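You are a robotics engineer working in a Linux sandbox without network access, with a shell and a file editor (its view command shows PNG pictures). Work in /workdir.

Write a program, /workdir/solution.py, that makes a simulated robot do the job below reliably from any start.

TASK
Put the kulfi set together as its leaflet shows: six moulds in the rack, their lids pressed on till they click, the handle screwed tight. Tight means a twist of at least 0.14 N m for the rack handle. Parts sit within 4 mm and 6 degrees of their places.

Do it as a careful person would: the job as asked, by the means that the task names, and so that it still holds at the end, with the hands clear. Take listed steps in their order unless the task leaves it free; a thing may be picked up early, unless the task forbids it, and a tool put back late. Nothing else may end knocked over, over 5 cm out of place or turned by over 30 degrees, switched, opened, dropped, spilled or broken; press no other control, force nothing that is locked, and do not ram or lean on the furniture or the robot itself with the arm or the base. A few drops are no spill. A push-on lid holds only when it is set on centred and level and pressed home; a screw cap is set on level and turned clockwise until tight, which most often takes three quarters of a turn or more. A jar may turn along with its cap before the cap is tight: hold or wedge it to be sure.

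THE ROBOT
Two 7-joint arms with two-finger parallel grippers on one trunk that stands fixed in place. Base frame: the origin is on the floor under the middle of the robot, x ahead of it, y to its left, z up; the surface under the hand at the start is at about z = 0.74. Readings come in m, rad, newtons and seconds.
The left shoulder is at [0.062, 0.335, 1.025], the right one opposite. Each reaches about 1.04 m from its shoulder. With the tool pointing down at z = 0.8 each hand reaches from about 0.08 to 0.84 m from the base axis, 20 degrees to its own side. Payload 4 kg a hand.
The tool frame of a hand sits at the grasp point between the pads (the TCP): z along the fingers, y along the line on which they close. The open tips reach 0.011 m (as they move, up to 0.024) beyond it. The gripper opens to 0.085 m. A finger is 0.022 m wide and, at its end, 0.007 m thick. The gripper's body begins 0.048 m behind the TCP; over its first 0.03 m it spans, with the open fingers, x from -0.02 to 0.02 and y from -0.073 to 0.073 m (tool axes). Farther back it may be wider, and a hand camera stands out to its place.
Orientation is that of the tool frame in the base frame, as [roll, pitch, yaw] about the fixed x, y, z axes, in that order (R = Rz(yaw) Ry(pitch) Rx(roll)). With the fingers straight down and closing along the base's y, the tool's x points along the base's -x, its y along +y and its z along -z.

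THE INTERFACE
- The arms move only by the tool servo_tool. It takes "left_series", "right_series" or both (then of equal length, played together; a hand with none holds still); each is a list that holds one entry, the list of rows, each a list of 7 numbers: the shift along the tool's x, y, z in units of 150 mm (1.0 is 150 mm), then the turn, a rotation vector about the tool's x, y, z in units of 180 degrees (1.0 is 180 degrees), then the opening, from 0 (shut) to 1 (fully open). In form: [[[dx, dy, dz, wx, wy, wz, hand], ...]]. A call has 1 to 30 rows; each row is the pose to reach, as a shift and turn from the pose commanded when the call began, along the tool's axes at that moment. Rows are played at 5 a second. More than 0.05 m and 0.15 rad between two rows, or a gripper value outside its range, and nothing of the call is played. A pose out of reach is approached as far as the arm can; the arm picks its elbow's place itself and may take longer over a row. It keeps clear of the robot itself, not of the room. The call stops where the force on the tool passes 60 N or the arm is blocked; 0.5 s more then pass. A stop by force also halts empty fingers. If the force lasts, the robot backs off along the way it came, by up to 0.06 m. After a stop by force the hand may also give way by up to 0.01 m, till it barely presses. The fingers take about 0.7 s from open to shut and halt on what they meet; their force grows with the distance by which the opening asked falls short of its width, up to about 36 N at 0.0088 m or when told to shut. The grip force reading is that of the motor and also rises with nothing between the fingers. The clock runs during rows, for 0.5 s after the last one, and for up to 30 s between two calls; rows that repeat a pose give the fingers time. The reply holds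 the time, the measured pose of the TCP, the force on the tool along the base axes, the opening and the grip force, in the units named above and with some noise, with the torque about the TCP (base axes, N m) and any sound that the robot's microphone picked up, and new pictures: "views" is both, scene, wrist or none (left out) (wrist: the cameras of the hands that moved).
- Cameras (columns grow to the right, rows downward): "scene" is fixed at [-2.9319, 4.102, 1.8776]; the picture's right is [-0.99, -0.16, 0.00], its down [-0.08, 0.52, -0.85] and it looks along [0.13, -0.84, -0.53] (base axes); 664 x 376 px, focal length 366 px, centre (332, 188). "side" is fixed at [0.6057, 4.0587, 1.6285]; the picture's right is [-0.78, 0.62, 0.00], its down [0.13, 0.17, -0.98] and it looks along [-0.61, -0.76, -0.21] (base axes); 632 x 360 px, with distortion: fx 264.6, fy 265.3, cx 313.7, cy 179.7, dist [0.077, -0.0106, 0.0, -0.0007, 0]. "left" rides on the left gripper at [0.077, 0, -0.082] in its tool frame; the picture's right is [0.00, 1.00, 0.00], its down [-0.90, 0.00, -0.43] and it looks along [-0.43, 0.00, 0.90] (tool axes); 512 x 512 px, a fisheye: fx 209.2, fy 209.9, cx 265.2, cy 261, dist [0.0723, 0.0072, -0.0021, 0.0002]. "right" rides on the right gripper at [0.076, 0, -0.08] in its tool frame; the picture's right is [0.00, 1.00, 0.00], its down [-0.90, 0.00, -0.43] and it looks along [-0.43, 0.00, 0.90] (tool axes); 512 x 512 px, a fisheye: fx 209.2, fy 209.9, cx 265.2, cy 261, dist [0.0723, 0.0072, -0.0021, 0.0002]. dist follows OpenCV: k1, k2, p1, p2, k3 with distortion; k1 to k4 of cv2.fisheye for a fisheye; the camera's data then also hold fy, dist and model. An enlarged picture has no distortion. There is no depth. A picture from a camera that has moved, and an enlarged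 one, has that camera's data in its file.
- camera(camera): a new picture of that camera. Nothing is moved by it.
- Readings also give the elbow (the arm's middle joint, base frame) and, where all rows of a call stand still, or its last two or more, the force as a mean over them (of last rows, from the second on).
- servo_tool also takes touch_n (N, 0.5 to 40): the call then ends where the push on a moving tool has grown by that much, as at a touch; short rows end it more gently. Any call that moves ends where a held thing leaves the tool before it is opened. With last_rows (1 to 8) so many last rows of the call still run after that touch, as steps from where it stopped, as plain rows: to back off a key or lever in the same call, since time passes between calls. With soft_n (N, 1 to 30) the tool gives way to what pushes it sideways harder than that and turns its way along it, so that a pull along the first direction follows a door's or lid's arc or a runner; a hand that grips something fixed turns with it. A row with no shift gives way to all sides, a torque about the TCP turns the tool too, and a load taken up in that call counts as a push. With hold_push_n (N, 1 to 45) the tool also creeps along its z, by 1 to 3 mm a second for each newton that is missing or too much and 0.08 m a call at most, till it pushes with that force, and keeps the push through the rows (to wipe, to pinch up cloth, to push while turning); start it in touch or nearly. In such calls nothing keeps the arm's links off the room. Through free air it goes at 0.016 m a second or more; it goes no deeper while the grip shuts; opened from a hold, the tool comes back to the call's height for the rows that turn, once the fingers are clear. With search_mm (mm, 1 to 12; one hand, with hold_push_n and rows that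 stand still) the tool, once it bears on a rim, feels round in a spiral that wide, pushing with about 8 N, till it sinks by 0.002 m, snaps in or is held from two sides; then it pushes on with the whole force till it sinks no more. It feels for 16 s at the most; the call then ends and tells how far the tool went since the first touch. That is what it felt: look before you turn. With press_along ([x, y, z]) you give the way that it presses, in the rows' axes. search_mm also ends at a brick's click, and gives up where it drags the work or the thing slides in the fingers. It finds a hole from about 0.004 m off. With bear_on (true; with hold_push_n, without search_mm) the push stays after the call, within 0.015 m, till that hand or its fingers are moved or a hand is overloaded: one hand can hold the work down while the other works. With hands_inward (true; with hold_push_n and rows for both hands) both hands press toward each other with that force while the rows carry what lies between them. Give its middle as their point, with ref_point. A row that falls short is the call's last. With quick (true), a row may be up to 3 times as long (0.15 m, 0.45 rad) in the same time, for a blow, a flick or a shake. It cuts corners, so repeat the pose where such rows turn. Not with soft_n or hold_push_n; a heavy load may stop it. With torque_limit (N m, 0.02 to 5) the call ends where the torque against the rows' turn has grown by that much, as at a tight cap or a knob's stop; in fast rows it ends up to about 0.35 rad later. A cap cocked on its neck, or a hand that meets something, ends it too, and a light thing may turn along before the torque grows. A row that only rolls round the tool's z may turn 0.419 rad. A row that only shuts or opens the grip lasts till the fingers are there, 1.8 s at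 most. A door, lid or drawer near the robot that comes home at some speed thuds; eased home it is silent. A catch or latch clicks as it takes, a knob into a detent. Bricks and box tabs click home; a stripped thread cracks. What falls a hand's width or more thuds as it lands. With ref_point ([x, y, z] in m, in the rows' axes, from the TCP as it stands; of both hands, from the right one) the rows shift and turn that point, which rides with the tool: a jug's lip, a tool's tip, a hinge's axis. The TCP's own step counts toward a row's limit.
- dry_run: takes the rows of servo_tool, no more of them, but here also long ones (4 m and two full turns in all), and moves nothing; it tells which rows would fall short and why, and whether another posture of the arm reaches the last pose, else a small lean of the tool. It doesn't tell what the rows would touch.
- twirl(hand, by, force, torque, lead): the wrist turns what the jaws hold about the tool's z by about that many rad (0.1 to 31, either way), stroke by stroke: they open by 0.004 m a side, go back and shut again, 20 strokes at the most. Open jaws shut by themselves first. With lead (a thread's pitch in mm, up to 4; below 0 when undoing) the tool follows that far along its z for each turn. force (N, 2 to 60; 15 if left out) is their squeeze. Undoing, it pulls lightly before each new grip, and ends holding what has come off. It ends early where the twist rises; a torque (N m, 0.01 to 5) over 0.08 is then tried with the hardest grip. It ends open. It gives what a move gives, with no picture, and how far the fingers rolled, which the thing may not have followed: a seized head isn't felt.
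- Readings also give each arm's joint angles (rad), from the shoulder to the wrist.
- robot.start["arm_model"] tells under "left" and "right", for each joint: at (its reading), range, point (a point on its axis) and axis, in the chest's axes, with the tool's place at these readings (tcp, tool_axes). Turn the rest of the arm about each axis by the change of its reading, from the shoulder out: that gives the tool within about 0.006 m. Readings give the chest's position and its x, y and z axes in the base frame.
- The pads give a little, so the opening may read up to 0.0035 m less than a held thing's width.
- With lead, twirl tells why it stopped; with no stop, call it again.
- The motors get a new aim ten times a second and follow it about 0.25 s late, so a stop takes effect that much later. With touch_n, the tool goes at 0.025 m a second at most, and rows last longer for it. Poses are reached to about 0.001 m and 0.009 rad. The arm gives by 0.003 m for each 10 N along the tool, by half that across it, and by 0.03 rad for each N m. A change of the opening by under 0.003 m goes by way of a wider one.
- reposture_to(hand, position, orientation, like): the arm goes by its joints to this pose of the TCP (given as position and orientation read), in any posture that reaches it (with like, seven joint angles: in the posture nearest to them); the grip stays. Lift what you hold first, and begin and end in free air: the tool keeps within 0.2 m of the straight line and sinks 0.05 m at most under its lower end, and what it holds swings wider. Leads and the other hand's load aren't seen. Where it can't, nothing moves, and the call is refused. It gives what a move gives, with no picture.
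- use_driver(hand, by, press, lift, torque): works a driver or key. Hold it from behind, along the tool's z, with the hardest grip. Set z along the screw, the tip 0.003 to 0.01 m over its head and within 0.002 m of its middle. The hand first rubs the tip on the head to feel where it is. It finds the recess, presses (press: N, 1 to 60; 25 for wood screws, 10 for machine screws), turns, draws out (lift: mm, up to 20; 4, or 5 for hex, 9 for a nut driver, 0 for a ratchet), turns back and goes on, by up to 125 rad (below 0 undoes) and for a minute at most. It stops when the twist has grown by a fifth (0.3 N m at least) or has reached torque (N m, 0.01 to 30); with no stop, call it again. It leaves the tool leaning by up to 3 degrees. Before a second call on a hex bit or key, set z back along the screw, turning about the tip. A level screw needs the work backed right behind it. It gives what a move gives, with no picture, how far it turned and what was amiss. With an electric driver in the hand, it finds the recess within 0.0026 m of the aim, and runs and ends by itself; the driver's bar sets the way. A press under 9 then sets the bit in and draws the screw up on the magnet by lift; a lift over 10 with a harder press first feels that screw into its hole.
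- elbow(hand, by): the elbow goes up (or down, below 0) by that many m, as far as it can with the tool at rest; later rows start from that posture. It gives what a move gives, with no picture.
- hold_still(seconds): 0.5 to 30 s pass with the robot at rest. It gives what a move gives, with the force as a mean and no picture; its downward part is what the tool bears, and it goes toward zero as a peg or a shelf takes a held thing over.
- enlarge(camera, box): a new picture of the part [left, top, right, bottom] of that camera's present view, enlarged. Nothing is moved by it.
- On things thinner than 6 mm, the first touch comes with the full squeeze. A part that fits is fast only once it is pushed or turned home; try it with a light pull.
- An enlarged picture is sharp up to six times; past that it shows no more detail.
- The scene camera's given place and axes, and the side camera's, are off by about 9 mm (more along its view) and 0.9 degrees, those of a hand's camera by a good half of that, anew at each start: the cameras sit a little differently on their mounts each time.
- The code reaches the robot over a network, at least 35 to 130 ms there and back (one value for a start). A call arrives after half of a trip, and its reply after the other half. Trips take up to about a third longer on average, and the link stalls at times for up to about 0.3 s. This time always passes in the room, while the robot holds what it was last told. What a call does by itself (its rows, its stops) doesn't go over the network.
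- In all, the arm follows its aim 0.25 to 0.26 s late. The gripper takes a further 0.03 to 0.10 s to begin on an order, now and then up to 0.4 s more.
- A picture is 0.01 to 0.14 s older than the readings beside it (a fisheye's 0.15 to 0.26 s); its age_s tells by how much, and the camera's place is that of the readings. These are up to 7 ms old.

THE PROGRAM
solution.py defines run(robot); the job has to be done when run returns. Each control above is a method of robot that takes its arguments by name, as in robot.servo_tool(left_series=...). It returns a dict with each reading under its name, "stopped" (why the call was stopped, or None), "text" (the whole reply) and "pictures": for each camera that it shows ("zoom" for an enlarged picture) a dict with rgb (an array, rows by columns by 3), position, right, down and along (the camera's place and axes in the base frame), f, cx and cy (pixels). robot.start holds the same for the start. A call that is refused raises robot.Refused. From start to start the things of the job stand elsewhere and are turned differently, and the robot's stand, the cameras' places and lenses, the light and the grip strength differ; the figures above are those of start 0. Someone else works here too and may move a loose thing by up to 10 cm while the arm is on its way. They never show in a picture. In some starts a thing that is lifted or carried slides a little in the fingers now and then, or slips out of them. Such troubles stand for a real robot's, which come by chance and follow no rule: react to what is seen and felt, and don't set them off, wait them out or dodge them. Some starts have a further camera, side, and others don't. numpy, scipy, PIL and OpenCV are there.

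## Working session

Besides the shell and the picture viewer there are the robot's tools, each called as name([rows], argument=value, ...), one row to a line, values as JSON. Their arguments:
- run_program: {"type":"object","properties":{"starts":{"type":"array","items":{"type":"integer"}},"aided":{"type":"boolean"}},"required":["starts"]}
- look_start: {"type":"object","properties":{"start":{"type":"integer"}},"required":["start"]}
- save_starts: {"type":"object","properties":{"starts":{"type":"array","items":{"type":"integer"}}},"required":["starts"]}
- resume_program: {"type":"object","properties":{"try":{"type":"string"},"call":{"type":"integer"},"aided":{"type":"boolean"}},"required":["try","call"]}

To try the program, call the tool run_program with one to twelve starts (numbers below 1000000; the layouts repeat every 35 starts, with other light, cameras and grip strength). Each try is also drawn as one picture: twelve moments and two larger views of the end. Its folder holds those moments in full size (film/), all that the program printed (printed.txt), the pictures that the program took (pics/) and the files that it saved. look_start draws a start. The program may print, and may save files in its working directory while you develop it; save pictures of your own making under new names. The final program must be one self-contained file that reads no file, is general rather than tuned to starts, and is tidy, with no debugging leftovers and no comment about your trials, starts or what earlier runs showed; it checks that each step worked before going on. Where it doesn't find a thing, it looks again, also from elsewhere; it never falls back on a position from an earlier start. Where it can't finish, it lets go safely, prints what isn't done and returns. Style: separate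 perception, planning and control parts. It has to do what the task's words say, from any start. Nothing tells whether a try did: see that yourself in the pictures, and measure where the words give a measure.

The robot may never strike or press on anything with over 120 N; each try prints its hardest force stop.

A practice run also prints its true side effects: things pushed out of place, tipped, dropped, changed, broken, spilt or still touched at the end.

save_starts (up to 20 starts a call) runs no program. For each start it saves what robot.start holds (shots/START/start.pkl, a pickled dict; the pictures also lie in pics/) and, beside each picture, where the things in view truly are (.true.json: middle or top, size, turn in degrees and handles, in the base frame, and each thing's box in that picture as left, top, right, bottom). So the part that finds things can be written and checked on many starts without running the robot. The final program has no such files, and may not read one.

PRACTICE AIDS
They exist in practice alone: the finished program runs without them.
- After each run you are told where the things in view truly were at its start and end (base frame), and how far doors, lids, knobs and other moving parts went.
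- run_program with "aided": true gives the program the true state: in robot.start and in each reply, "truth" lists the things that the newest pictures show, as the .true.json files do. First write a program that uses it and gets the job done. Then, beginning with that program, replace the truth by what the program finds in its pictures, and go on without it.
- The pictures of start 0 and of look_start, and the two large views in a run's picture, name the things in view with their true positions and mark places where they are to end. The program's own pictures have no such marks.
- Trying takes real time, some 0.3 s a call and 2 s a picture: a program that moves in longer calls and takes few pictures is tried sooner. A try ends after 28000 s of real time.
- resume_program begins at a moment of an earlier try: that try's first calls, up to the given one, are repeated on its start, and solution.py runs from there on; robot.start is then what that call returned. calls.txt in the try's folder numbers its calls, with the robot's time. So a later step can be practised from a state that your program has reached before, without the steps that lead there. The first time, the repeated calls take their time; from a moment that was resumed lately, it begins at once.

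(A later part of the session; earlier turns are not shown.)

```bash
cd /workdir && cat src/25_find.py
```

```text
def calibrate(views, rack):
    """The camera's mount that makes all these views of the bare rack agree, and the poorest view's support."""
    def rack_at(x):
        return standing("rack", *x[:3])

    def misses(x):
        rows = [np.sqrt(weights) * ((view.remount(x[3:]).project(rack_at(x).pose.place(local)) - edges) * normals).sum(1)
                for view, (local, edges, normals, weights) in zip(views, matches)]
        return np.concatenate([*rows, x[3:] / np.repeat([0.005, 0.01], 3)])

    x = np.r_[rack.pose.p[:2], heading_of(rack.pose.R[:, 0]), np.zeros(6)]
    racks = [fit([view.remount(x[3:])], [rack], [0.02, 0.02, 0, 0, 0, 0.08])[0] for view in views]
    racks = [fit([view], seen, [0.003, 0.003, 0.012, 0.02, 0.02, 0.03])[0][0] for view, seen in zip(views, racks)]
    for _ in range(3):
        matches = []
        for view, seen in zip(views, racks):
            points, ahead = outline(view, [seen])
            if len(points) < 50:
                return x[3:], rack, 0.0
            search = EdgeSearch(view, points, ahead, 3)
            offsets, weights = search.nearest(1.2)
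            matches.append((seen.pose.inverse().place(points), search.pixels + offsets[:, None] * search.normals,
                            search.normals, weights))
        x = least_squares(misses, x, x_scale=1e-3, loss="soft_l1", f_scale=0.5).x
        misses(x)
        racks = [rack_at(x)] * len(views)
    return x[3:], rack_at(x), min(match[3].mean() for match in matches)


# ---------------------------------------------------------------- the table seen from above

CELL = 0.002
GRID = np.stack(np.meshgrid(np.arange(0.16, 1.08, CELL), np.arange(-0.72, 0.50, CELL), indexing="ij"), -1)


class TopView:
    """Views laid flat at some height and blended; the steeper a view looks down on a cell, the more it counts."""

    def __init__(self, views, height):
        points = np.dstack([GRID, np.full(GRID.shape[:2], TABLE + height)])
        weights = []
        for view in views:
            shown = cv2.erode(view.shows(points[::4, ::4], 0.005).astype(np.uint8), None)
            shown = cv2.resize(shown, GRID.shape[1::-1], interpolation=cv2.INTER_NEAREST)
            weights.append(shown * unit(view.eye - points)[..., 2] ** 6)
        self.weights = np.array(weights, np.float32)
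        self.tones = np.array([view.tone(points) for view in views])
        self.tone = self.blend(self.tones)

    def blend(self, layers):
        return (self.weights[..., None] * layers).sum(0) / (self.weights.sum(0)[..., None] + 0.005)

    @cached_property
    def edges(self):
        """The edges' directions as unit vectors of the doubled angle, shorter where an edge is faint."""
        along_x, along_y = (np.array([cv2.Sobel(tone, -1, *order) / 8 for tone in self.tones]) for order in ((0, 1), (1, 0)))
        doubled = np.stack([(along_x ** 2 - along_y ** 2).sum(3), 2 * (along_x * along_y).sum(3)], 3)
        return self.blend(doubled / ((along_x ** 2 + along_y ** 2).sum(3, keepdims=True) + 0.03 ** 2))


def peaks(score, floor, count, apart):
    """The cells of the highest peaks of a map."""
    high = (score == ndimage.maximum_filter(score, int(apart / CELL))) & (score > floor)
    return [tuple(cell) for cell in np.argwhere(high)[np.argsort(-score[high])[:count]]]


def plan_of(part):
    """A part's edges as they are seen from far above: points and directions."""
    rings = []
    for piece in part.pieces(36):
        corners = cv2.convexHull(piece[:, :2].astype(np.float32), returnPoints=False)[:, 0]
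        rings.append(strung(piece[corners] * [1, 1, 0], 0.001))
    return tuple(np.vstack(column) for column in zip(*rings))


def at_cells(layer, points):
    """A map's values under these points."""
    cells = np.rint((points[..., :2] - GRID[0, 0]) / CELL).astype(int).clip(0, np.array(GRID.shape[:2]) - 1)
    return layer[cells[..., 0], cells[..., 1]]


def match_plan(edges, plan, step, span):
    """For each cell, how well the plan matches the edges there at the best of some headings, and that heading."""
    best, best_heading = np.full(GRID.shape[:2], -1.0), np.zeros(GRID.shape[:2])
    for heading in np.radians(np.arange(-span / 2, span / 2, step)):
        points, ahead = (column @ turn(heading * UP).T for column in plan)
        cells = np.rint(points[:, :2] / CELL).astype(int)
        half = np.abs(cells).max(0) + 2
        stencil = np.zeros((*(2 * half + 1), 2), np.float32)
        doubled = np.stack([ahead[:, 1] ** 2 - ahead[:, 0] ** 2, -2 * ahead[:, 0] * ahead[:, 1]], 1)
        np.add.at(stencil, tuple((cells + half).T), doubled / len(points))
        stencil = cv2.GaussianBlur(stencil, (0, 0), 0.6)
        score = sum(cv2.filter2D(edges[..., k], -1, stencil[..., k], borderType=cv2.BORDER_CONSTANT) for k in (0, 1))
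        best_heading[score > best] = heading
        best = np.maximum(best, score)
    return best, best_heading


def match_circle(top, radius):
    return match_plan(top.edges, circle(standing("rack", 0, 0), np.zeros(3), radius, 0.001)[:2], 1, 1)[0]


def steepest(views, point, count=2):
    """The views that look down on the point most steeply, among those that show it."""
    shown = [view for view in views if view.shows(point[None], 0.004)[0]]
    return sorted(shown, key=lambda view: -unit(view.eye - point)[2])[:count]


def find_wall(views):
    """The y of the dark seam where the table meets the wall on the right, or None."""
    top = TopView(views, 0)
    seam = ndimage.gaussian_filter(top.tone[..., 0], (3, 1.5), order=(0, 2))
    seam += 0.2 * ndimage.gaussian_filter(top.tone[..., 2], (3, 3), order=(0, 1))
    seam[ndimage.minimum_filter(top.weights.sum(0), 9) < 0.02] = 0
    rows = (GRID[:, 0, 0] > 0.3) & (GRID[:, 0, 0] < 0.75)
    score = np.median(ndimage.maximum_filter1d(seam[rows], 3, axis=1), axis=0) * (GRID[0, :, 1] < -0.35)
    return GRID[0, score.argmax(), 1] if score.max() > 0.002 else None


def find_leaflet(views):
    """The leaflet's pose, from the straight edge of its foot with bare table before it and paper behind, or None."""
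    top = TopView(views, 0.003)
    along = np.arange(-LEAFLET_WIDTH / 2, LEAFLET_WIDTH / 2, 0.001)[:, None] * NORTH
    score, heading = match_plan(top.edges, (along, np.tile(NORTH, (len(along), 1))), 1, 20)
    paper = ndimage.uniform_filter(top.tone[..., 2].clip(0, 0.15), (7, int(LEAFLET_WIDTH / CELL)))
    score *= (np.roll(paper, -7, 0) - np.roll(paper, 9, 0)).clip(0) * (np.abs(GRID[..., 0] - 0.8) < 0.2) * (GRID[..., 1] < 0.2)
    cells = peaks(score, 0.01, 1, 0.05)
    return Pose(np.array([*GRID[cells[0]], TABLE]), turn(heading[cells[0]] * UP)) if cells else None


def on_leaflet(leaflet, points):
    """Which of these points lie where the leaflet stands or where it hides the table."""
    if leaflet is None:
        return np.zeros(points.shape[:-1], bool)
    x, y, _ = np.moveaxis(leaflet.inverse().place(points), -1, 0)
    return (x > -0.008) & (np.abs(y) < LEAFLET_WIDTH / 2 + 0.01 + 0.15 * x)


# ---------------------------------------------------------------- finding the parts

WHITE = (-0.09, 0.2)    # the redness and blueness of white against the table
LID_HUES = {"green": (-0.45, 0.12), "yellow": (0.15, 0.2), "pink": (1.38, 0.1)}    # each with its least strength
SET = {"mould": 6, "green lid": 2, "yellow lid": 2, "pink lid": 2, "handle": 1}
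SEEN = 0.38    # a part counts as seen where this share of its outline lies on edges


def likeness(tone, colour):
    """How clearly a tone has a lid's hue, which glare leaves as it is; less than 0 where it doesn't."""
    (hue, least), (red, blue) = LID_HUES[colour], tone[1:] - WHITE
    return red * np.sin(hue) - blue * np.cos(hue) - 3 * abs(red * np.cos(hue) + blue * np.sin(hue)) - least


def tones_in(views, part):
    """For each view that shows the part, the low, middle and high tones inside its outline."""
    points = part.pieces(16)[0]
    points = points.mean(0) + 0.55 * (points - points.mean(0))
    tones = [view.tone(points[None])[0][view.shows(points)] for view in views]
    return [np.percentile(inside, [20, 50, 80], axis=0) for inside in tones if len(inside) >= 8]


def colour_of(views, part):
    """The lid colour that shows best inside the part's outline in any of the views, or ""."""
    return max([(0, "")] + [(likeness(tone, colour), colour) for _, tone, _ in tones_in(views, part)
                            for colour in COLOURS])[1]


def looks_like(views, part):
    """Whether the tones inside a part's outline fit its kind: even and of no other colour, or grey to black."""
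    for low, tone, high in tones_in(views, part)[:1]:
        if part.kind == "lid":
            even = high[0] - low[0] < (0.5 if part.pose.axis[2] > 0.9 else 1.5)
            return even and colour_of(views, part) in ("", part.colour)
        return abs(tone[1]) < 0.2 and tone[2] > (0.04 if part.kind == "handle" and tone[0] > -1.3 else -0.12)
    return False


def refit(views, part, reach, covers=()):
    """The part as it rests within that reach of where it was, and its support, which is 0 if it looks wrong."""
    if abs(part.pose.axis[2]) > 0.9:
        (part,), support = fit(views, [part], [reach, reach, 0, 0, 0, 0], covers=covers)
    else:
        axes = axes_from(UP, part.pose.axis)
        (part,), support = fit(views, [part], [2 * reach, reach, 0, 0, 0, 30 * reach], axes, covers=covers)
    return part, support * looks_like(views, part)


def refit_load(view):
    """The view's load as the fingers really hold it. It counts as slid only where that fits clearly better."""
    tool, pivot, best, bar = view.tool, view.tool.place(0.013 * UP), view.load, 0
    load, view = view.load.moved(tool), View(view.picture, view.mount, tool, view.width, view.table)
    for shift, swing, least in ((0.003, 0.04, SEEN), (0.008, 0.15, 0.6), (0.012, 0.5, 0.68)):
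        (part,), _ = fit([view], [load], [shift, 0.0015, shift, 0.02, swing, 0.02], tool.R, pivot)
        (part,), support = fit([view], [part], [0.001, 0.001, 0.001, 0.01, 0.02, 0.01], tool.R, pivot)
        if support > max(least, bar):
            print("   load", round(support, 2), ((part.middle - load.middle) @ tool.R * 1000).round(1), np.degrees((part.pose.axis - load.pose.axis) @ tool.R).round(1))  # dev
            best, bar = part.moved(tool.inverse()), support + 0.06
        if bar > 0.9:
            break
    return best


def refit_rack(views, rack, reach):
    """The rack within that reach of where it was, and its support. What it holds may lean, so the plate decides."""
    (plate, *held), rough = fit(views, rack.parts(), [reach, reach, 0, 0, 0, 10 * reach], pivot=rack.plate.pose.p)
    (plate,), fine = fit(views, [plate], [0.0015, 0.0015, 0, 0, 0, 0.01], covers=held)
    return replace(rack, plate=plate), max(rough, fine)


def refit_seat(view, rack, kind, hole=None):
    """That part in its place on the rack, where it may lean a little about its foot, and its support."""
    if kind == "handle":
        part, others, play = rack.handle or rack.seat(kind), replace(rack, turned=None), [0.001, 0.001, 0.002, 0.04, 0.04, 0]
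    else:
        part, others, play = rack.seat(kind, hole), rack.filled(hole, ""), [0.0005, 0.0005, 0.0005, 0.025, 0.025, 0]
    foot = (rack.seat("mould", hole) if kind == "lid" else part).pose.p
    (part,), support = fit([view], [part], play, pivot=foot, covers=others.parts())
    return part, support


def read_rack(view, rack):
    """The rack with what the view shows in its holes and on its stud; in doubt, with what was there before."""
    for hole in range(6):
        supports = {kind: refit_seat(view, rack, kind, hole)[1] for kind in ("mould", "lid")}
        print("   hole", hole, *np.round(list(supports.values()), 2), repr(rack.holes[hole]), end=";")  # dev
        supports[""] = SEEN + 0.1
        supports[rack.holes[hole]] += 0.1
        rack = rack.filled(hole, max(supports, key=supports.get))
    support = refit_seat(view, rack, "handle")[1]
    print("   handle", round(support, 2), rack.handle is not None)  # dev
    return replace(rack, turned=(rack.turned or 0.0) if support > SEEN + 0.2 * (rack.handle is None) else None)


def first_moved(view, scene, spot):
    """A thing of the set near the spot that the view doesn't show where it was, or None."""
    for part in scene.loose:
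        covers = [other for other in scene.parts() if other is not part]
        if np.linalg.norm(part.middle - spot) > 0.2 or not view.shows(part.pieces(12)[0]).mean() > 0.8:
            continue
        if len(outline(view, [part], covers)[0]) > 0.8 * len(outline(view, [part])[0]):
            support = fit([view], [part], [0.004, 0.004, 0, 0, 0, 0], covers=covers)[1]
            print("      near", part.name, round(support, 2)) if support < 0.55 else 0  # dev
            if support < 0.3:
                return part
    if np.linalg.norm(scene.rack.plate.pose.p - spot) < 0.28 and view.shows(scene.rack.plate.pieces(24)[0]).mean() > 0.5:
        support = refit_rack([view], scene.rack, 0.003)[1]
        print("      near rack", round(support, 2)) if support < 0.55 else 0  # dev
        if support < 0.3:
            return scene.rack.plate
    return None


def find_rack(views, former):
    """The rack that was formerly so, as the view shows it that shows it best, or None."""
    rings = {"": (PLATE_HEIGHT, HOLE_RADIUS), "mould": (MOULD_SEAT + MOULD_LENGTH, MOULD_RADIUS),
             "lid": (LID_SEAT + LID_HEIGHT, LID_RADIUS)}
    found = []
    for view in views:
        rim = match_circle(TopView([view], PLATE_HEIGHT), PLATE_RADIUS)
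        cells = peaks(rim, 0.15, 2, 0.05)
        maps = {content: ndimage.maximum_filter(match_circle(TopView([view], rings[content][0]), rings[content][1]), 3)
                for content in set(former.holes) if cells}
        for cell, spin in product(cells, np.radians(np.arange(-30, 30, 1.5))):
            draft = standing("rack", *GRID[cell], heading_of(former.plate.pose.R[:, 0]) + spin)
            scores = [at_cells(maps[content], draft.pose.place(hole_offset(hole))) for hole, content in enumerate(former.holes)]
            found.append((rim[cell] * np.mean(scores), view, draft))
    quality, view, draft = max(found, key=lambda entry: entry[0], default=(0, None, None))
    if draft is None:
        return None
    rack, support = refit_rack([view], replace(former, plate=draft), 0.004)
    print("   rack quality", round(quality, 2), round(support, 2))  # dev
    return rack if quality > 0.15 and support > SEEN else None


def work_area(scene):
    """The cells where loose parts may be."""
    points = np.dstack([GRID, np.full(GRID.shape[:2], TABLE)])
    return ((GRID[..., 0] > 0.24) & (GRID[..., 1] > scene.wall) & (GRID[..., 1] < 0.33) & ~on_leaflet(scene.leaflet, points)
            & (np.linalg.norm(points - scene.rack.plate.pose.p, axis=2) > PLATE_RADIUS))


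def drafts_by_plan(top, area, shape, span, floor, count):
    """Likely places of a shape, which is a part that rests at the origin."""
    score, heading = match_plan(top.edges, plan_of(shape), min(10, span), span)
    return [shape.moved(Pose(np.array([*GRID[cell], 0]), turn(heading[cell] * UP)))
            for cell in peaks(score * area, floor, count, 0.014)]


def foreign(tone):
    """Where a tone isn't that of the table, in light or in shade."""
    return (np.abs(tone[..., 1]) > 0.12) | (tone[..., 2] > 0.08) | (tone[..., 2] < -0.25)


def stands_alone(top, part):
    """Whether there is bare table round most of the part."""
    points, _ = plan_of(part)
    ring = points + 0.014 * unit(points - points.mean(0))
    return np.mean(~foreign(at_cells(top.tone, ring)) & (at_cells(top.weights.sum(0), ring) > 0.02)) > 0.5


def overlap(part, other):
    a, b = np.array(posts_of(part)), np.array(posts_of(other))
    return (np.linalg.norm(a[:, None, :2] - b[:, :2], axis=2) < a[:, None, 2] + b[:, 2] - 0.006).any()


def missing(scene, loads):
    """How many parts of each name are neither in the scene nor in a hand."""
    names = [part.name for part in [*scene.parts(), *loads]]
    return {name: count - names.count(name) for name, count in SET.items() if count > names.count(name)}


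def find_loose(views, scene, loads):
    """The parts that lie or stand on the table, as many as the set has left."""
    low, high, area = TopView(views, 0.013), TopView(views, HANDLE_LENGTH - 0.004), work_area(scene)
    wanted = missing(replace(scene, loose=[]), loads)
    searches = [(low, standing("lid", 0, 0), 1, 0.2, 16), (low, lying("lid", 0, 0, 0), 180, 0.3, 10),
                (high, standing("handle", 0, 0), 1, 0.1, 30), (low, lying("handle", 0, 0, 0), 360, 0.3, 10),
                (low, lying("mould", 0, 0, 0), 360, 0.22, 24)]
    drafts = [draft for top, shape, *limits in searches if any(shape.kind in name for name in wanted)
              for draft in drafts_by_plan(top, area, shape, *limits)]
    found = []
    for draft in scene.loose + drafts:
        seen = steepest(views, draft.middle, 3)
        draft = replace(draft, colour=colour_of(seen, draft) if draft.kind == "lid" else "")
        if draft.name in wanted and stands_alone(low, draft) and looks_like(seen, draft):
            found.append(refit(seen[:2], draft, 0.006, scene.rack.parts()))
    loose = []
    for part, support in sorted(found, key=lambda pair: -pair[1]):
        print("     ", part.name, part.middle.round(3), round(support, 2)) if support > .3 and globals().get("VERB") else 0  # dev
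        if support > 0.55 and wanted[part.name] and not any(overlap(part, other) for other in loose):
            wanted[part.name] -= 1
            loose.append(part)
    return loose


def find_clutter(views, scene):
    """Places (x, y, top) of all else that stands near the parts; it is taken to be as high as the pan support."""
    top = TopView(views, 0.005)
    points = np.dstack([GRID, np.full(GRID.shape[:2], TABLE + 0.005)])[::5, ::5]
    weights = top.weights[:, ::5, ::5].copy()
    for view, weight in zip(views, weights):
        for piece in [piece for part in scene.parts() for piece in part.pieces(16)]:
            footed = np.vstack([piece, piece * [1, 1, 0] + TABLE * UP])
            weight[hidden_by(view, hull_of(view, footed), points, 0.01)] = 0
    odd = np.array([cv2.dilate(foreign(tone).astype(np.uint8), None)[::5, ::5] for tone in ndimage.median_filter(top.tones, (1, 3, 3, 1))])
    there = ((weights * odd).sum(0) > 0.6 * weights.sum(0) + 0.01) & (points[..., 1] > scene.wall + 0.02)
    there &= ~on_leaflet(scene.leaflet, points)
    there &= np.min([np.linalg.norm(points - part.middle, axis=2) for part in scene.parts()], 0) < 0.2
    rays = np.array([view.eye for view in views])[weights.argmax(0)[there]] - points[there]
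    return np.vstack([points[there] + rays / rays[:, 2:] * rise for rise in (0.015, 0.055)])
```

```bash
cd /workdir && cat src/30_plan.py
```

```text
# ======================================================================================
# Planning
# ======================================================================================

TRAVEL_FLOOR = TABLE + 0.11    # on its way, a hand and its load stay above all that stands on the table
CAMERA_IN_TOOL, SIGHT_IN_TOOL = np.array([0.077, 0, -0.082]), unit([-0.27, 0, 0.96])
PEERING_LEAN = np.radians(48)
MAST = np.array([0.02, 0.0, 0.09, 1.6])
LEAST_WRIST_BEND, MOST_ELBOW_BEND = 0.15, 2.48    # beyond these the robot may swing its elbow out
NEAREST_LEAFLET, NEAREST_WALL = 0.80, -0.48    # assumed until they have been seen


class Kinematics:
    """An arm as the robot describes it. Postures come in rows of seven joint angles."""

    def __init__(self, model, chest):
        self.at, self.limits = np.array(model["at"]), np.array(model["range"])
        self.limits[5, 0] = LEAST_WRIST_BEND
        self.limits[3, 1] = min(self.limits[3, 1], MOST_ELBOW_BEND)
        self.axes, self.points = unit(model["axis"]), np.array(model["point"]) + chest
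        self.tool = Pose(np.array(model["tcp"]) + chest, Rotation.from_matrix(np.array(model["tool_axes"]).T).as_matrix())
        tcp, self.stretched, points, axes = (column[0] for column in self.forward(np.zeros((1, 7))))
        self.signs, self.shoulder = np.sign(axes.sum(1)), points[1]
        self.upper_arm, self.forearm, self.hand = np.diff([*points[[1, 3, 5], 2], tcp[2]])

    def forward(self, q):
        """For each posture the tool's place and axes, and each joint's place and axis."""
        spins = turn(((q - self.at)[..., None] * self.axes).reshape(-1, 3)).reshape(-1, 7, 3, 3)
        R, shift = np.tile(np.eye(3), (len(q), 1, 1)), np.zeros((len(q), 3))
        points, axes = [], []
        for j in range(7):
            points.append(R @ self.points[j] + shift)
            axes.append(R @ self.axes[j])
            R = R @ spins[:, j]
            shift = points[-1] - R @ self.points[j]
        return R @ self.tool.p + shift, R @ self.tool.R, np.stack(points, 1), np.stack(axes, 1)

    def pose(self, posture):
        return Pose(*(column[0] for column in self.forward(posture[None])[:2]))

    def settle(self, q, pose):
        """The postures in which the robot's own servo would reach that nearby pose, and their misses."""
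        for _ in range(4):
            p, R, points, axes = self.forward(q)
            J = np.concatenate([np.cross(axes, p[:, None] - points), axes], 2)
            miss = np.hstack([pose.p - p, Rotation.from_matrix(pose.R @ R.transpose(0, 2, 1)).as_rotvec()])
            q = q + (J @ np.linalg.solve(J.transpose(0, 2, 1) @ J + 1e-5 * np.eye(6), miss[..., None]))[..., 0]
        return q, np.abs(miss).max(1)

    def reaches(self, pose):
        span = np.linalg.norm(pose.p - self.hand * pose.axis - self.shoulder)
        return 0.27 < span < self.upper_arm + self.forearm - 0.008

    def postures(self, pose):
        """Postures that come close to the pose, with the elbow swung to various sides."""
        def euler(M):
            return np.stack([np.arctan2(M[:, 1, 2], M[:, 0, 2]), np.arccos(M[:, 2, 2].clip(-1, 1)),
                             np.arctan2(M[:, 2, 1], -M[:, 2, 0])], 1)

        if not self.reaches(pose):
            return np.zeros((0, 7))
        line = pose.p - self.hand * pose.axis - self.shoulder
        span, swivels = np.linalg.norm(line), np.linspace(-1.4, 1.4, 15)
        lift = np.arccos((self.upper_arm ** 2 + span ** 2 - self.forearm ** 2) / (2 * self.upper_arm * span))
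        upper = (np.sin(lift) * level(swivels) + np.cos(lift) * UP) @ axes_from(line, UP).T
        fore = unit(line - self.upper_arm * upper)
        hinge = unit(np.cross(upper, fore))
        shoulder = np.stack([np.cross(hinge, upper), hinge, upper], 2)
        wrist = np.stack([np.cross(hinge, fore), hinge, fore], 1) @ pose.R @ self.stretched.T
        bend = np.arccos((upper * fore).sum(1))
        q = np.column_stack([euler(shoulder), bend, euler(wrist)]) * self.signs
        return q[self.slack(q) > 0.1]

    def slack(self, q):
        return np.minimum(q - self.limits[:, 0], self.limits[:, 1] - q).min(-1)

    def balls(self, q):
        """Balls that cover the arm from the shoulder to the gripper's base: their middles and radii."""
        p, R, points, _ = self.forward(q)
        knots = [points[:, 1], points[:, 3], points[:, 5], p - 0.19 * R[:, :, 2]]
        middles = [a + share * (b - a) for a, b, count in zip(knots, knots[1:], (7, 6, 3))
                   for share in np.arange(1, count + 1) / count]
        return np.stack(middles, 1), np.repeat([0.07, 0.08, 0.054, 0.06, 0.048], [6, 1, 5, 1, 3])

    def envelope(self, posture, width):
        """Balls (x, y, z, radius) that cover the whole arm with its hand."""
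        middles, radii = self.balls(posture[None])
        groups = [(middles[0], radii), (self.shoulder - np.outer([0, 0.1, 0.2], UP), 0.07),
                  (self.pose(posture).place(hand_points(round(width, 3))[::2]), 0.003)]
        return np.vstack([np.column_stack(np.broadcast_arrays(*points.T, radius)) for points, radius in groups])


@lru_cache
def hand_points(width):
    """Points on the surface of a hand that is open to that width, in the tool frame."""
    points = []
    for box in np.vstack([finger_boxes(width), WRIST_BOXES]):
        low, high = box[0::2], box[1::2]
        grid = np.array(list(product(*[np.linspace(a, b, int((b - a) / 0.014) + 2) for a, b in zip(low, high)])))
        points.append(grid[((grid == low) | (grid == high)).any(1)])
    return np.vstack(points)


class Space:
    """What an arm has to keep clear of: the things of the scene, the mast and some balls of the other arm."""

    def __init__(self, scene, balls, without=None):
        clutter = np.insert(scene.clutter, 2, 0.008, axis=1)
        self.posts = np.vstack([MAST, clutter, *[posts_of(part) for part in scene.parts() if part is not without]])
        self.wall = NEAREST_WALL if scene.wall is None else scene.wall - 0.004
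        self.leaflet, self.balls = scene.leaflet, balls

    def gaps(self, points):
        """The distance of each point from the nearest thing above the table; negative inside of one."""
        flat = points.reshape(-1, 3)
        low, high = flat.min(0), flat.max(0)
        x, y, z = self.leaflet.inverse().place(flat).T if self.leaflet else (flat - [NEAREST_LEAFLET, 0, TABLE]).T
        beside = np.abs(y) - (LEAFLET_WIDTH / 2 if self.leaflet else np.inf)
        gap = np.maximum.reduce([z * np.sin(LEAFLET_LEAN) - x * np.cos(LEAFLET_LEAN), beside, z - LEAFLET_HEIGHT])
        gap = np.minimum(gap, flat[:, 1] - self.wall)
        posts = self.posts[(np.linalg.norm(self.posts[:, :2] - self.posts[:, :2].clip(low[:2], high[:2]), axis=1)
                            < self.posts[:, 2] + 0.08) & (self.posts[:, 3] > low[2] - 0.08)]
        balls = self.balls[np.linalg.norm(self.balls[:, :3] - self.balls[:, :3].clip(low, high), axis=1)
                           < self.balls[:, 3] + 0.1]
        to_posts = np.maximum(cdist(flat[:, :2], posts[:, :2]) - posts[:, 2], flat[:, 2:] - posts[:, 3])
        to_balls = cdist(flat, balls[:, :3]) - balls[:, 3] - 0.02
        gap = np.column_stack([gap, to_posts, to_balls]).min(1)
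        return gap.reshape(points.shape[:-1])


@dataclass(eq=False)
class Approach:
    """A way to bring the tool to a goal: by the joints to the lookout, and on in straight lines by way of the hover."""
    goal: Pose
    hover: Pose
    lookout: Pose
    cost: float
    posture: np.ndarray = None
    choice: object = None


class Planner:
    """Plans for one arm, from its present posture, with a hand that is open to some width and may carry a load.

    The whim is a function that gives a random cost, so that a plan that has failed isn't simply made again.
    """

    def __init__(self, kinematics, posture, space, width, load, whim):
        self.kinematics, self.posture, self.space, self.whim = kinematics, posture, space, whim
        self.hand = hand_points(round(width, 3))
        self.beyond_tips = self.hand[:, 2] < fingertip(width) - 0.005
        self.carried = np.vstack([self.hand, *load.pieces(12)]) if load else self.hand

    def hand_gap(self, tool):
        points = tool.place(self.hand)
        return self.space.gaps(points).min() if points[self.beyond_tips, 2].min() > TABLE + 0.001 else -1.0

    def arm_gaps(self, q):
        middles, radii = self.kinematics.balls(q)
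        return (np.minimum(self.space.gaps(middles), middles[..., 2] - TABLE - 0.05) - radii).min(1)

    def strain(self, q):
        """How awkward postures are: far from here, twisted, near a limit or near a thing."""
        return (0.15 * np.abs(q - self.posture).max(1) + 0.04 * (q[:, 0::2] ** 2).sum(1)
                + 0.05 / self.kinematics.slack(q).clip(0.02) + 0.006 / self.arm_gaps(q).clip(0.0005))

    def raised(self, tool):
        return tool.shifted(UP * max(0, TRAVEL_FLOOR + 0.012 - tool.place(self.carried)[:, 2].min()))

    def follow(self, q, poses, margin=0.002):
        """The postures after straight moves through these poses, and which of them stay clear all the way."""
        good = np.ones(len(q), bool)
        for start, end in zip(poses, poses[1:]):
            count = int(max(np.linalg.norm(end.p - start.p) / 0.04, start.angle_to(end) / 0.2)) + 1
            for share in np.arange(1, count + 1) / count:
                pose = start.toward(end, share)
                q, miss = self.kinematics.settle(q, pose)
                good &= (miss < 0.001) & (self.kinematics.slack(q) > 0.06) & (self.arm_gaps(q) > 0)
                good &= self.hand_gap(pose) > margin
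        return q, good

    def can_follow(self, posture, poses):
        return self.follow(posture[None], [self.kinematics.pose(posture), *poses], 0.0003)[1][0]

    def approaches(self, goals, stand_off=0.0):
        """The workable approaches to goals that come as (tool pose, cost, choice), the cheapest first."""
        drafts = []
        for goal, cost, choice in goals:
            hover = self.raised(goal.shifted(-stand_off * goal.axis))
            if not (self.kinematics.reaches(goal) and self.kinematics.reaches(hover)):
                continue
            gap, q = self.hand_gap(goal), self.kinematics.postures(goal)
            if gap > 0.0025 and len(q):
                cost += 0.003 / gap + self.strain(q).min() + self.whim()
                drafts.append(Approach(goal, hover, self.raised(peering(hover)), cost, choice=choice))
        for draft in sorted(drafts, key=lambda draft: draft.cost):
            at_goal, _ = self.kinematics.settle(self.kinematics.postures(draft.goal), draft.goal)
            entry = draft.goal.shifted(0.03 * upward(draft.goal.R[:, 1]))
            outside, good = self.follow(at_goal, [draft.goal, entry, draft.hover, draft.lookout])
            good &= (self.arm_gaps(at_goal) > 0.005) & (self.arm_gaps(outside) > 0.005)
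            if good.any():
                yield replace(draft, posture=outside[good][(self.strain(at_goal) + self.strain(outside))[good].argmin()])

    def best(self, goals, stand_off=0.0):
        return next(self.approaches(goals, stand_off), None)

    def room(self, q):
        """How much more room than it needs for travelling the arm has in each posture."""
        p, R, _, _ = self.kinematics.forward(q)
        points = p[:, None] + self.carried[::3] @ R.transpose(0, 2, 1)
        hand = np.minimum(self.space.gaps(points) - 0.012, points[..., 2] - TRAVEL_FLOOR).min(1)
        return np.minimum(hand, self.arm_gaps(q) - 0.005)

    def route(self, goal, random):
        """Postures that lead to that one, each in a straight line of the joints from the last, or None."""
        def line(a, b):
            return np.linspace(a, b, 3 + int(np.abs(b - a).sum() / 0.08))

        def length(way):
            return np.abs(np.diff([self.posture, *way], axis=0)).max(1).sum() + 0.4 * len(way)

        def legs(a, b):
            """The robot only keeps to the joints' line where the tool stays near its own straight line."""
            p = self.kinematics.forward(line(a, b))[0]
            stray = np.linalg.norm(p - np.linspace(p[0], p[-1], len(p)), axis=1).max()
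            if stray < 0.12 and p[:, 2].min() > min(p[0, 2], p[-1, 2]) - 0.03:
                return [b]
            return legs(a, (a + b) / 2) + legs((a + b) / 2, b)

        ends = np.array([self.posture, goal])
        least = min(0, *(np.maximum(self.room(ends), [-1, -0.012]) - 0.001))
        lifted = [self.kinematics.settle(end[None], self.kinematics.pose(end).shifted([-0.02, 0, 0.06]))[0][0]
                  for end in ends]
        vias = [ends.mean(0) + random.normal(0, spread, 7) for spread in np.linspace(0.1, 0.8, 150)]
        ways = [[*first, *middle, *last, goal] for first in ([], lifted[:1]) for last in ([], lifted[1:])
                for middle in [[], *[[via] for via in vias]]]
        verdicts = {}
        for way in sorted(ways, key=length):
            pairs = list(zip([self.posture, *way], way))
            for a, b in pairs:
                key = (a.tobytes(), b.tobytes())
                if key not in verdicts:
                    verdicts[key] = self.kinematics.slack(b) > 0.05 and self.room(line(a, b)).min() >= least
                if not verdicts[key]:
                    break
            else:
                return [leg for a, b in pairs for leg in legs(a, b)]
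        return None


# ---------------------------------------------------------------- goals for the tool

def leaning(heading, lean, roll=0.0):
    """Tool axes with the fingers leaning from straight down toward that heading; unrolled, the camera is on top."""
    fingers = np.sin(lean) * level(heading) - np.cos(lean) * UP
    return axes_from(fingers, level(heading) + UP * np.sin(lean)) @ turn(roll * UP)


def peering(tool):
    """The tool's pose, tipped down if need be till the camera sees past the fingers what lies under them."""
    excess = max(0, np.arccos(np.clip(-tool.axis[2], -1, 1)) - PEERING_LEAN)
    return tool.turned(excess * unit(np.cross(UP, tool.axis)), tool.p)


def viewpoint(target, axes, distance):
    return Pose(target - axes @ (CAMERA_IN_TOOL + distance * SIGHT_IN_TOOL), axes)


def viewpoints(target, distance, slant_cost=3.0):
    """Goals from which the camera sees the target; those that look straight down cost least."""
    for heading, lean, roll in product(np.radians(range(-90, 91, 30)), np.radians([0, 15, 30, 45]), (-0.7, 0, 0.7)):
        axes = leaning(heading, lean, roll)
        yield viewpoint(target, axes, distance), slant_cost * (1 + (axes @ SIGHT_IN_TOOL)[2]), None


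def varied_approaches(planner, target, count):
    """Approaches to views of the target that differ as much as can be in direction, roll and distance."""
    easy = [approach for distance in (0.23, 0.29)
            for approach, _ in zip(planner.approaches(viewpoints(target, distance, 0.5)), range(36))]
    chosen = sorted(easy, key=lambda approach: approach.cost)[:1]
    easy = [approach for approach in easy if np.abs(approach.posture - chosen[0].posture).max() < 1.7]
    while easy and len(chosen) < count:
        chosen.append(max(easy, key=lambda approach: min(
            approach.goal.angle_to(other.goal) + np.arccos(0.9999 * approach.goal.axis @ other.goal.axis)
            + 3 * np.linalg.norm(approach.goal.p - other.goal.p) for other in chosen)))
    return chosen


@dataclass(frozen=True)
class Grasp:
    """How a kind of part is held. A slant is the angle between the fingers and the part's axis, seen from its top;
    with a negative one the hand is rolled over, so that its camera is below. Each slant comes with a cost."""
    height: float
    width: float
    stand_off: float
    slants: dict

    def opening(self, closing=EAST):
        """How far the fingers open; less where they close along a sloping line and so come nearer to the table."""
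        return self.width + (0.02 if abs(closing[2]) < 0.1 else 0.0105)

    @property
    def ajar(self):
        return self.width + 0.009


GRASPS = {
    "mould": Grasp(0.076, 0.0337, 0.0, {48: 2, 56: 1.5, 64: 0, 72: 0, 80: 0.1, 90: 0.2, 100: 0.3, 110: 0.5, 120: 0.8, 132: 1.2,
                                        -56: 0.6, -72: 0.6, -90: 0.7, -105: 0.9, -120: 1.3}),
    "lid": Grasp(0.0075, 0.0426, 0.08, {0: 0, 10: 0, 20: 0.1, 28: 0.2, 36: 0.3, 45: 0.5, 132: 1,
                                        -15: 0.6, -30: 0.8, -45: 1, -132: 1.5}),
    "handle": Grasp(0.074, 0.0315, 0.10, {0: 0, 10: 0, 20: 0.1, 28: 0.2, 36: 0.3, 45: 0.5, 56: 0.8, 68: 1.2, 80: 1.5, 95: 2,
                                          110: 2, 125: 2, -15: 0.6, -30: 0.8, -56: 1.3, -110: 2.5}),
}
PICK_STAND_OFF = 0.08
SPINS = np.radians(np.arange(0, 360, 15))
PRESSING_WIDTH, PRESSING_GAP = 0.002, 0.005


def places_for(rack, part):
    """Where on the rack a part may go, as (place, cost, hole); far holes are filled first."""
    if part.kind == "handle":
        return [(rack.seat("handle"), 0, None)]
    free = "" if part.kind == "mould" else "mould"
    seats = [(rack.seat(part.kind, hole), hole) for hole, content in enumerate(rack.holes) if content == free]
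    return [(seat, 8 * (rack.plate.pose.p[0] - seat.pose.p[0]), hole) for seat, hole in seats if seat.name == part.name]


def resting_places(space, part):
    """Free places near the robot where a part can be put down to be gripped anew, as (place, cost, None)."""
    spots = np.array(list(product(np.arange(0.38, 0.63, 0.02), np.arange(-0.30, 0.13, 0.02), [TABLE])))
    gaps = np.linalg.norm(spots[:, None, :2] - space.posts[:, :2], axis=2) - space.posts[:, 2]
    costs = 0.1 / (gaps.min(1) - 0.045).clip(0.001, 0.06) + 2 * np.linalg.norm(spots[:, :2] - [0.5, -0.1], axis=1)
    for _ in range(4):
        (x, y, _), cost = spots[costs.argmin()], costs.min()
        costs[np.linalg.norm(spots[:, :2] - [x, y], axis=1) < 0.07] = np.inf
        if cost < 20 and part.kind != "mould":
            yield standing(part.kind, x, y, colour=part.colour), cost, None
        for swing in np.radians([-80, -40, 0, 40, 80]) if cost < 20 else []:
            yield lying(part.kind, x, y, np.pi + swing, part.colour), cost + 3 + 0.2 * abs(swing), None


def upward(closing):
    """The way up that leads between the fingers."""
    return unit(UP - closing * closing[2])


def grip_on(part, slant, closing):
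    """The tool's pose for gripping the part along that line, and how far it is raised to keep off the table."""
    grasp = GRASPS[part.kind]
    axes = axes_from(part.pose.axis, np.cross(closing, part.pose.axis)) @ leaning(0.0, np.radians(slant))
    tool = Pose(part.along(grasp.height) - 0.013 * axes[:, 2], axes)
    tips = [[x, side * (width / 2 + 0.008), fingertip(width)]
            for x, side, width in product((-0.011, 0.011), (-1, 1), (grasp.width, grasp.opening(closing)))]
    raised = max(0, TABLE + 0.0015 - tool.place(tips)[:, 2].min()) / upward(closing)[2]
    return tool.shifted(raised * upward(closing)), raised


def closing_lines(part):
    """The lines across a part along which the fingers may close."""
    if abs(part.pose.axis[2]) > 0.9:
        return level(SPINS)
    return level(np.radians([0, 10, 17, 24, -10, -17, -24])) @ axes_from(part.pose.axis, np.cross(part.pose.axis, UP)).T


def pick_goals(part, slant_costs):
    """Goals for gripping a part at some slants, given with their costs; the choice is (slant, closing line)."""
    for (slant, cost), closing, sign in product(slant_costs.items(), closing_lines(part), (1, -1)):
        if sign == 1 or abs(part.pose.axis[2]) < 0.9:
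            tool, raised = grip_on(part, slant, sign * closing)
            if tool.axis[2] < -0.6:
                yield tool, cost + 3 * abs(closing[2]) + (raised / 0.009) ** 2, (slant, sign * closing)


def load_at(part, slant):
    """A part as it is held at that slant, in the tool frame."""
    upright = replace(part, pose=Pose(UP))
    return upright.moved(grip_on(upright, slant, NORTH)[0].inverse())


def tool_for(load, place):
    """The tool's pose that brings a load, given in the tool frame, to a place."""
    return place.pose @ load.pose.inverse()


def place_goals(load, places):
    """Goals for places that come as (part, cost, choice); the load may be spun about its axis."""
    for (place, cost, choice), spin in product(places, SPINS):
        tool = tool_for(load, replace(place, pose=place.pose @ Pose(np.zeros(3), turn(spin * UP))))
        if tool.axis[2] < -0.1:
            yield tool, cost, choice


def corrected(goal, load, place):
    """The pose nearest to the goal that brings the load to the place."""
    axes = axes_from(place.pose.axis, goal.R @ load.pose.R[:, 0])
    return tool_for(load, replace(place, pose=Pose(place.pose.p, axes)))


def fingertips_over(point, heading, lean):
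    """The tool's pose with the lower edge of the shut fingertips just over a point."""
    axes = leaning(heading, lean)
    return Pose(point + PRESSING_GAP * UP - axes @ [-0.011 * np.sign(lean), 0, fingertip(PRESSING_WIDTH)], axes)


def press_goals(lid):
    """Goals from which the fingertips can press on the middle of a lid."""
    for heading, lean in product(SPINS, np.radians([0, 15, 30, 45])):
        yield fingertips_over(lid.along(LID_HEIGHT), heading, lean), 3 * lean, None


def holding_goals(rack):
    """Goals from which the fingertips can hold the plate's rim down, between two moulds, leaving room round the handle."""
    for gap, skew, lean in product(range(6), (-0.3, -0.15, 0, 0.15, 0.3), np.radians([42, 50, 58, 66])):
        outward = rack.plate.pose.R @ unit(hole_offset(gap + 0.5))
        point = rack.plate.along(PLATE_HEIGHT) + (PLATE_RADIUS - 0.008) * outward
        yield fingertips_over(point, heading_of(-outward) + skew, lean), abs(skew) - 1.5 * lean, None


def spaced(start, end, step):
    """Even steps of at most that size, from just after the start to the end."""
    return np.linspace(start, end, int(abs(end - start) / step) + 2)[1:]


def screwed(pose, handle, angle):
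    """A pose carried along by the handle as that is screwed in by an angle."""
    return pose.turned(-angle * UP, handle.pose.p).shifted(-UP * THREAD_LENGTH * angle / THREAD_ANGLE)


def plan_stroke(planner, handle):
    """The approach to the grip from which the handle can best be turned; its choice is (slant, closing, sweep)."""
    strokes = []
    for slant in (0, 8, 16, 24, 32, 40):
        for approach in planner.approaches(pick_goals(handle, {slant: 0}), GRASPS["handle"].stand_off):
            q, good = planner.follow(approach.posture[None], [approach.lookout, approach.hover, approach.goal])
            sweep = 0
            while good[0] and sweep < 3.1:
                q, good = planner.follow(q, [screwed(approach.goal, handle, sweep + more) for more in (0, 0.2)])
                good &= planner.strain(q) < planner.strain(approach.posture[None]) + 1.0
                sweep += 0.2 * good[0]
            if sweep > 0.7:
                strokes.append(replace(approach, choice=(*approach.choice, sweep - 0.2), cost=approach.cost + 5 / sweep))
        if any(stroke.choice[2] > 2.3 for stroke in strokes):
            break
    return min(strokes, key=lambda stroke: stroke.cost, default=None)
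```

```bash
cd /workdir && cat src/40_arm.py
```

```text
# ======================================================================================
# Control
# ======================================================================================

class Mishap(Exception):
    """A step didn't go as planned."""


class Refusal(Mishap):
    """The robot refused a call, and nothing has moved."""


class Arm:
    """One arm with its readings, its camera and its load, a part given in the tool frame."""

    def __init__(self, robot, hand):
        self.robot, self.hand = robot, hand
        self.kinematics = Kinematics(robot.start["arm_model"][hand], np.array(robot.start["chest position"]))
        self.mount, self.load, self.opening = np.zeros(6), None, 1.0
        self.read(robot.start)
        self.lens = robot.start["pictures"][hand]
        self.first_view = View(self.lens, self.mount, self.tool, self.width)
        self.camera, self.table = self.tool.inverse() @ self.first_view.camera, self.first_view.table

    def read(self, reply):
        def reading(name):
            return np.array(reply[f"{self.hand}_{name}"])

        self.tool = Pose(reading("position"), Rotation.from_euler("xyz", reading("orientation")).as_matrix())
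        self.posture, self.width = reading("joint angles"), float(reading("grip_width"))
        self.force, self.torque = reading("wrist_force"), reading("wrist_torque")

    def call(self, control, **arguments):
        try:
            reply = getattr(self.robot, control)(**arguments)
        except self.robot.Refused as refusal:
            raise Refusal(f"{control} was refused: {refusal}") from None
        if f"{self.hand}_position" in reply:
            self.read(reply)
        if self.load and self.width < 0.6 * GRASPS[self.load.kind].width:
            lost, self.load = self.load, None
            raise Mishap(f"the {lost.name} slipped out of the {self.hand} hand")
        return reply

    def play(self, poses, **options):
        """Moves the tool through these poses, five of them a second."""
        steps = [self.tool.inverse() @ pose for pose in poses]
        rows = [[*map(float, step.p / 0.15), *map(float, Rotation.from_matrix(step.R).as_rotvec() / np.pi), self.opening]
                for step in steps]
        return self.call("servo_tool", **{f"{self.hand}_series": [rows]}, views="none", **options)

    def glide(self, goal, step=0.025, **options):
        """Moves the tool straight to the goal and lets it come to rest."""
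        count = min(29, int(max(np.linalg.norm(goal.p - self.tool.p) / step, self.tool.angle_to(goal) / 0.12)) + 1)
        return self.play([self.tool.toward(goal, k / count) for k in [*range(1, count + 1), count]], **options)

    def reach(self, goal):
        """Glides to a goal that should be free."""
        if self.glide(goal, touch_n=7)["stopped"] and np.linalg.norm(goal.p - self.tool.p) > 0.002:
            raise Mishap(f"the {self.hand} hand met something on its way")

    def press(self, goal, force):
        """Moves slowly toward the goal till the push has grown by that force. Tells whether a snap was heard."""
        return "snap" in str(self.glide(goal, step=0.002, touch_n=force).get("heard"))

    def bear_down(self, force, **options):
        """Lets the tool creep straight down till it pushes with that force."""
        return self.play([self.tool] * 8, hold_push_n=force, press_along=(-UP @ self.tool.R).tolist(), **options)

    def twist_about(self, part):
        """The mean torque with which an upright part resists being turned clockwise."""
        torques = []
        for _ in range(3):
            self.call("hold_still", seconds=0.5)
            torques.append(self.torque + np.cross(self.tool.p - part.pose.p, self.force))
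        return float(np.mean(torques, axis=0)[2])

    def set_fingers(self, width):
        self.opening = float(min(1, width / 0.085))
        return self.play([self.tool] * 2)

    def grip(self, part):
        """Shuts the fingers on a part and checks that it is between them."""
        self.set_fingers(0)
        if abs(self.width - GRASPS[part.kind].width) > 0.004:
            found = self.width
            self.set_fingers(GRASPS[part.kind].opening())
            raise Mishap(f"the {self.hand} fingers shut to {found:.3f} m, which doesn't fit the {part.name}")

    def release(self):
        ajar, self.load = GRASPS[self.load.kind].ajar, None
        self.set_fingers(ajar)

    def held(self):
        """The load, in the base frame."""
        return self.load.moved(self.tool)

    def swing(self, posture):
        """Moves the joints straight to a posture; in shorter legs if the robot finds no way."""
        pose = self.kinematics.pose(posture)
        try:
            reply = self.call("reposture_to", hand=self.hand, position=pose.p.tolist(),
                              orientation=Rotation.from_matrix(pose.R).as_euler("xyz").tolist(), like=posture.tolist())
        except Refusal:
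            if np.abs(posture - self.posture).max() < 0.5:
                raise
            print("   refused", self.posture.round(2), posture.round(2))  # dev
            self.swing((self.posture + posture) / 2)
            return self.swing(posture)
        if reply["stopped"] or np.linalg.norm(pose.p - self.tool.p) > 0.02:
            raise Mishap(f"the {self.hand} arm was stopped on its way: {reply['stopped']}")

    def look(self, target=None, radius=None):
        """A new view: the whole picture, or an enlargement of what lies within that radius of the target."""
        if target is None:
            picture = self.call("camera", camera=self.hand)["pictures"][self.hand]
        else:
            local = (self.tool @ self.camera).inverse().place(target)
            half = np.clip(self.lens["f"] * np.arctan(radius / np.linalg.norm(local)), 40, 150)
            middle = project(self.lens, local).clip(half, self.lens["rgb"].shape[0] - 1 - half)
            box = [int(edge) for edge in (*(middle - half), *(middle + half))]
            picture = self.call("enlarge", camera=self.hand, box=box)["pictures"]["zoom"]
        return View(picture, self.mount, self.tool, self.width, None if target is None else self.table, self.load)
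```

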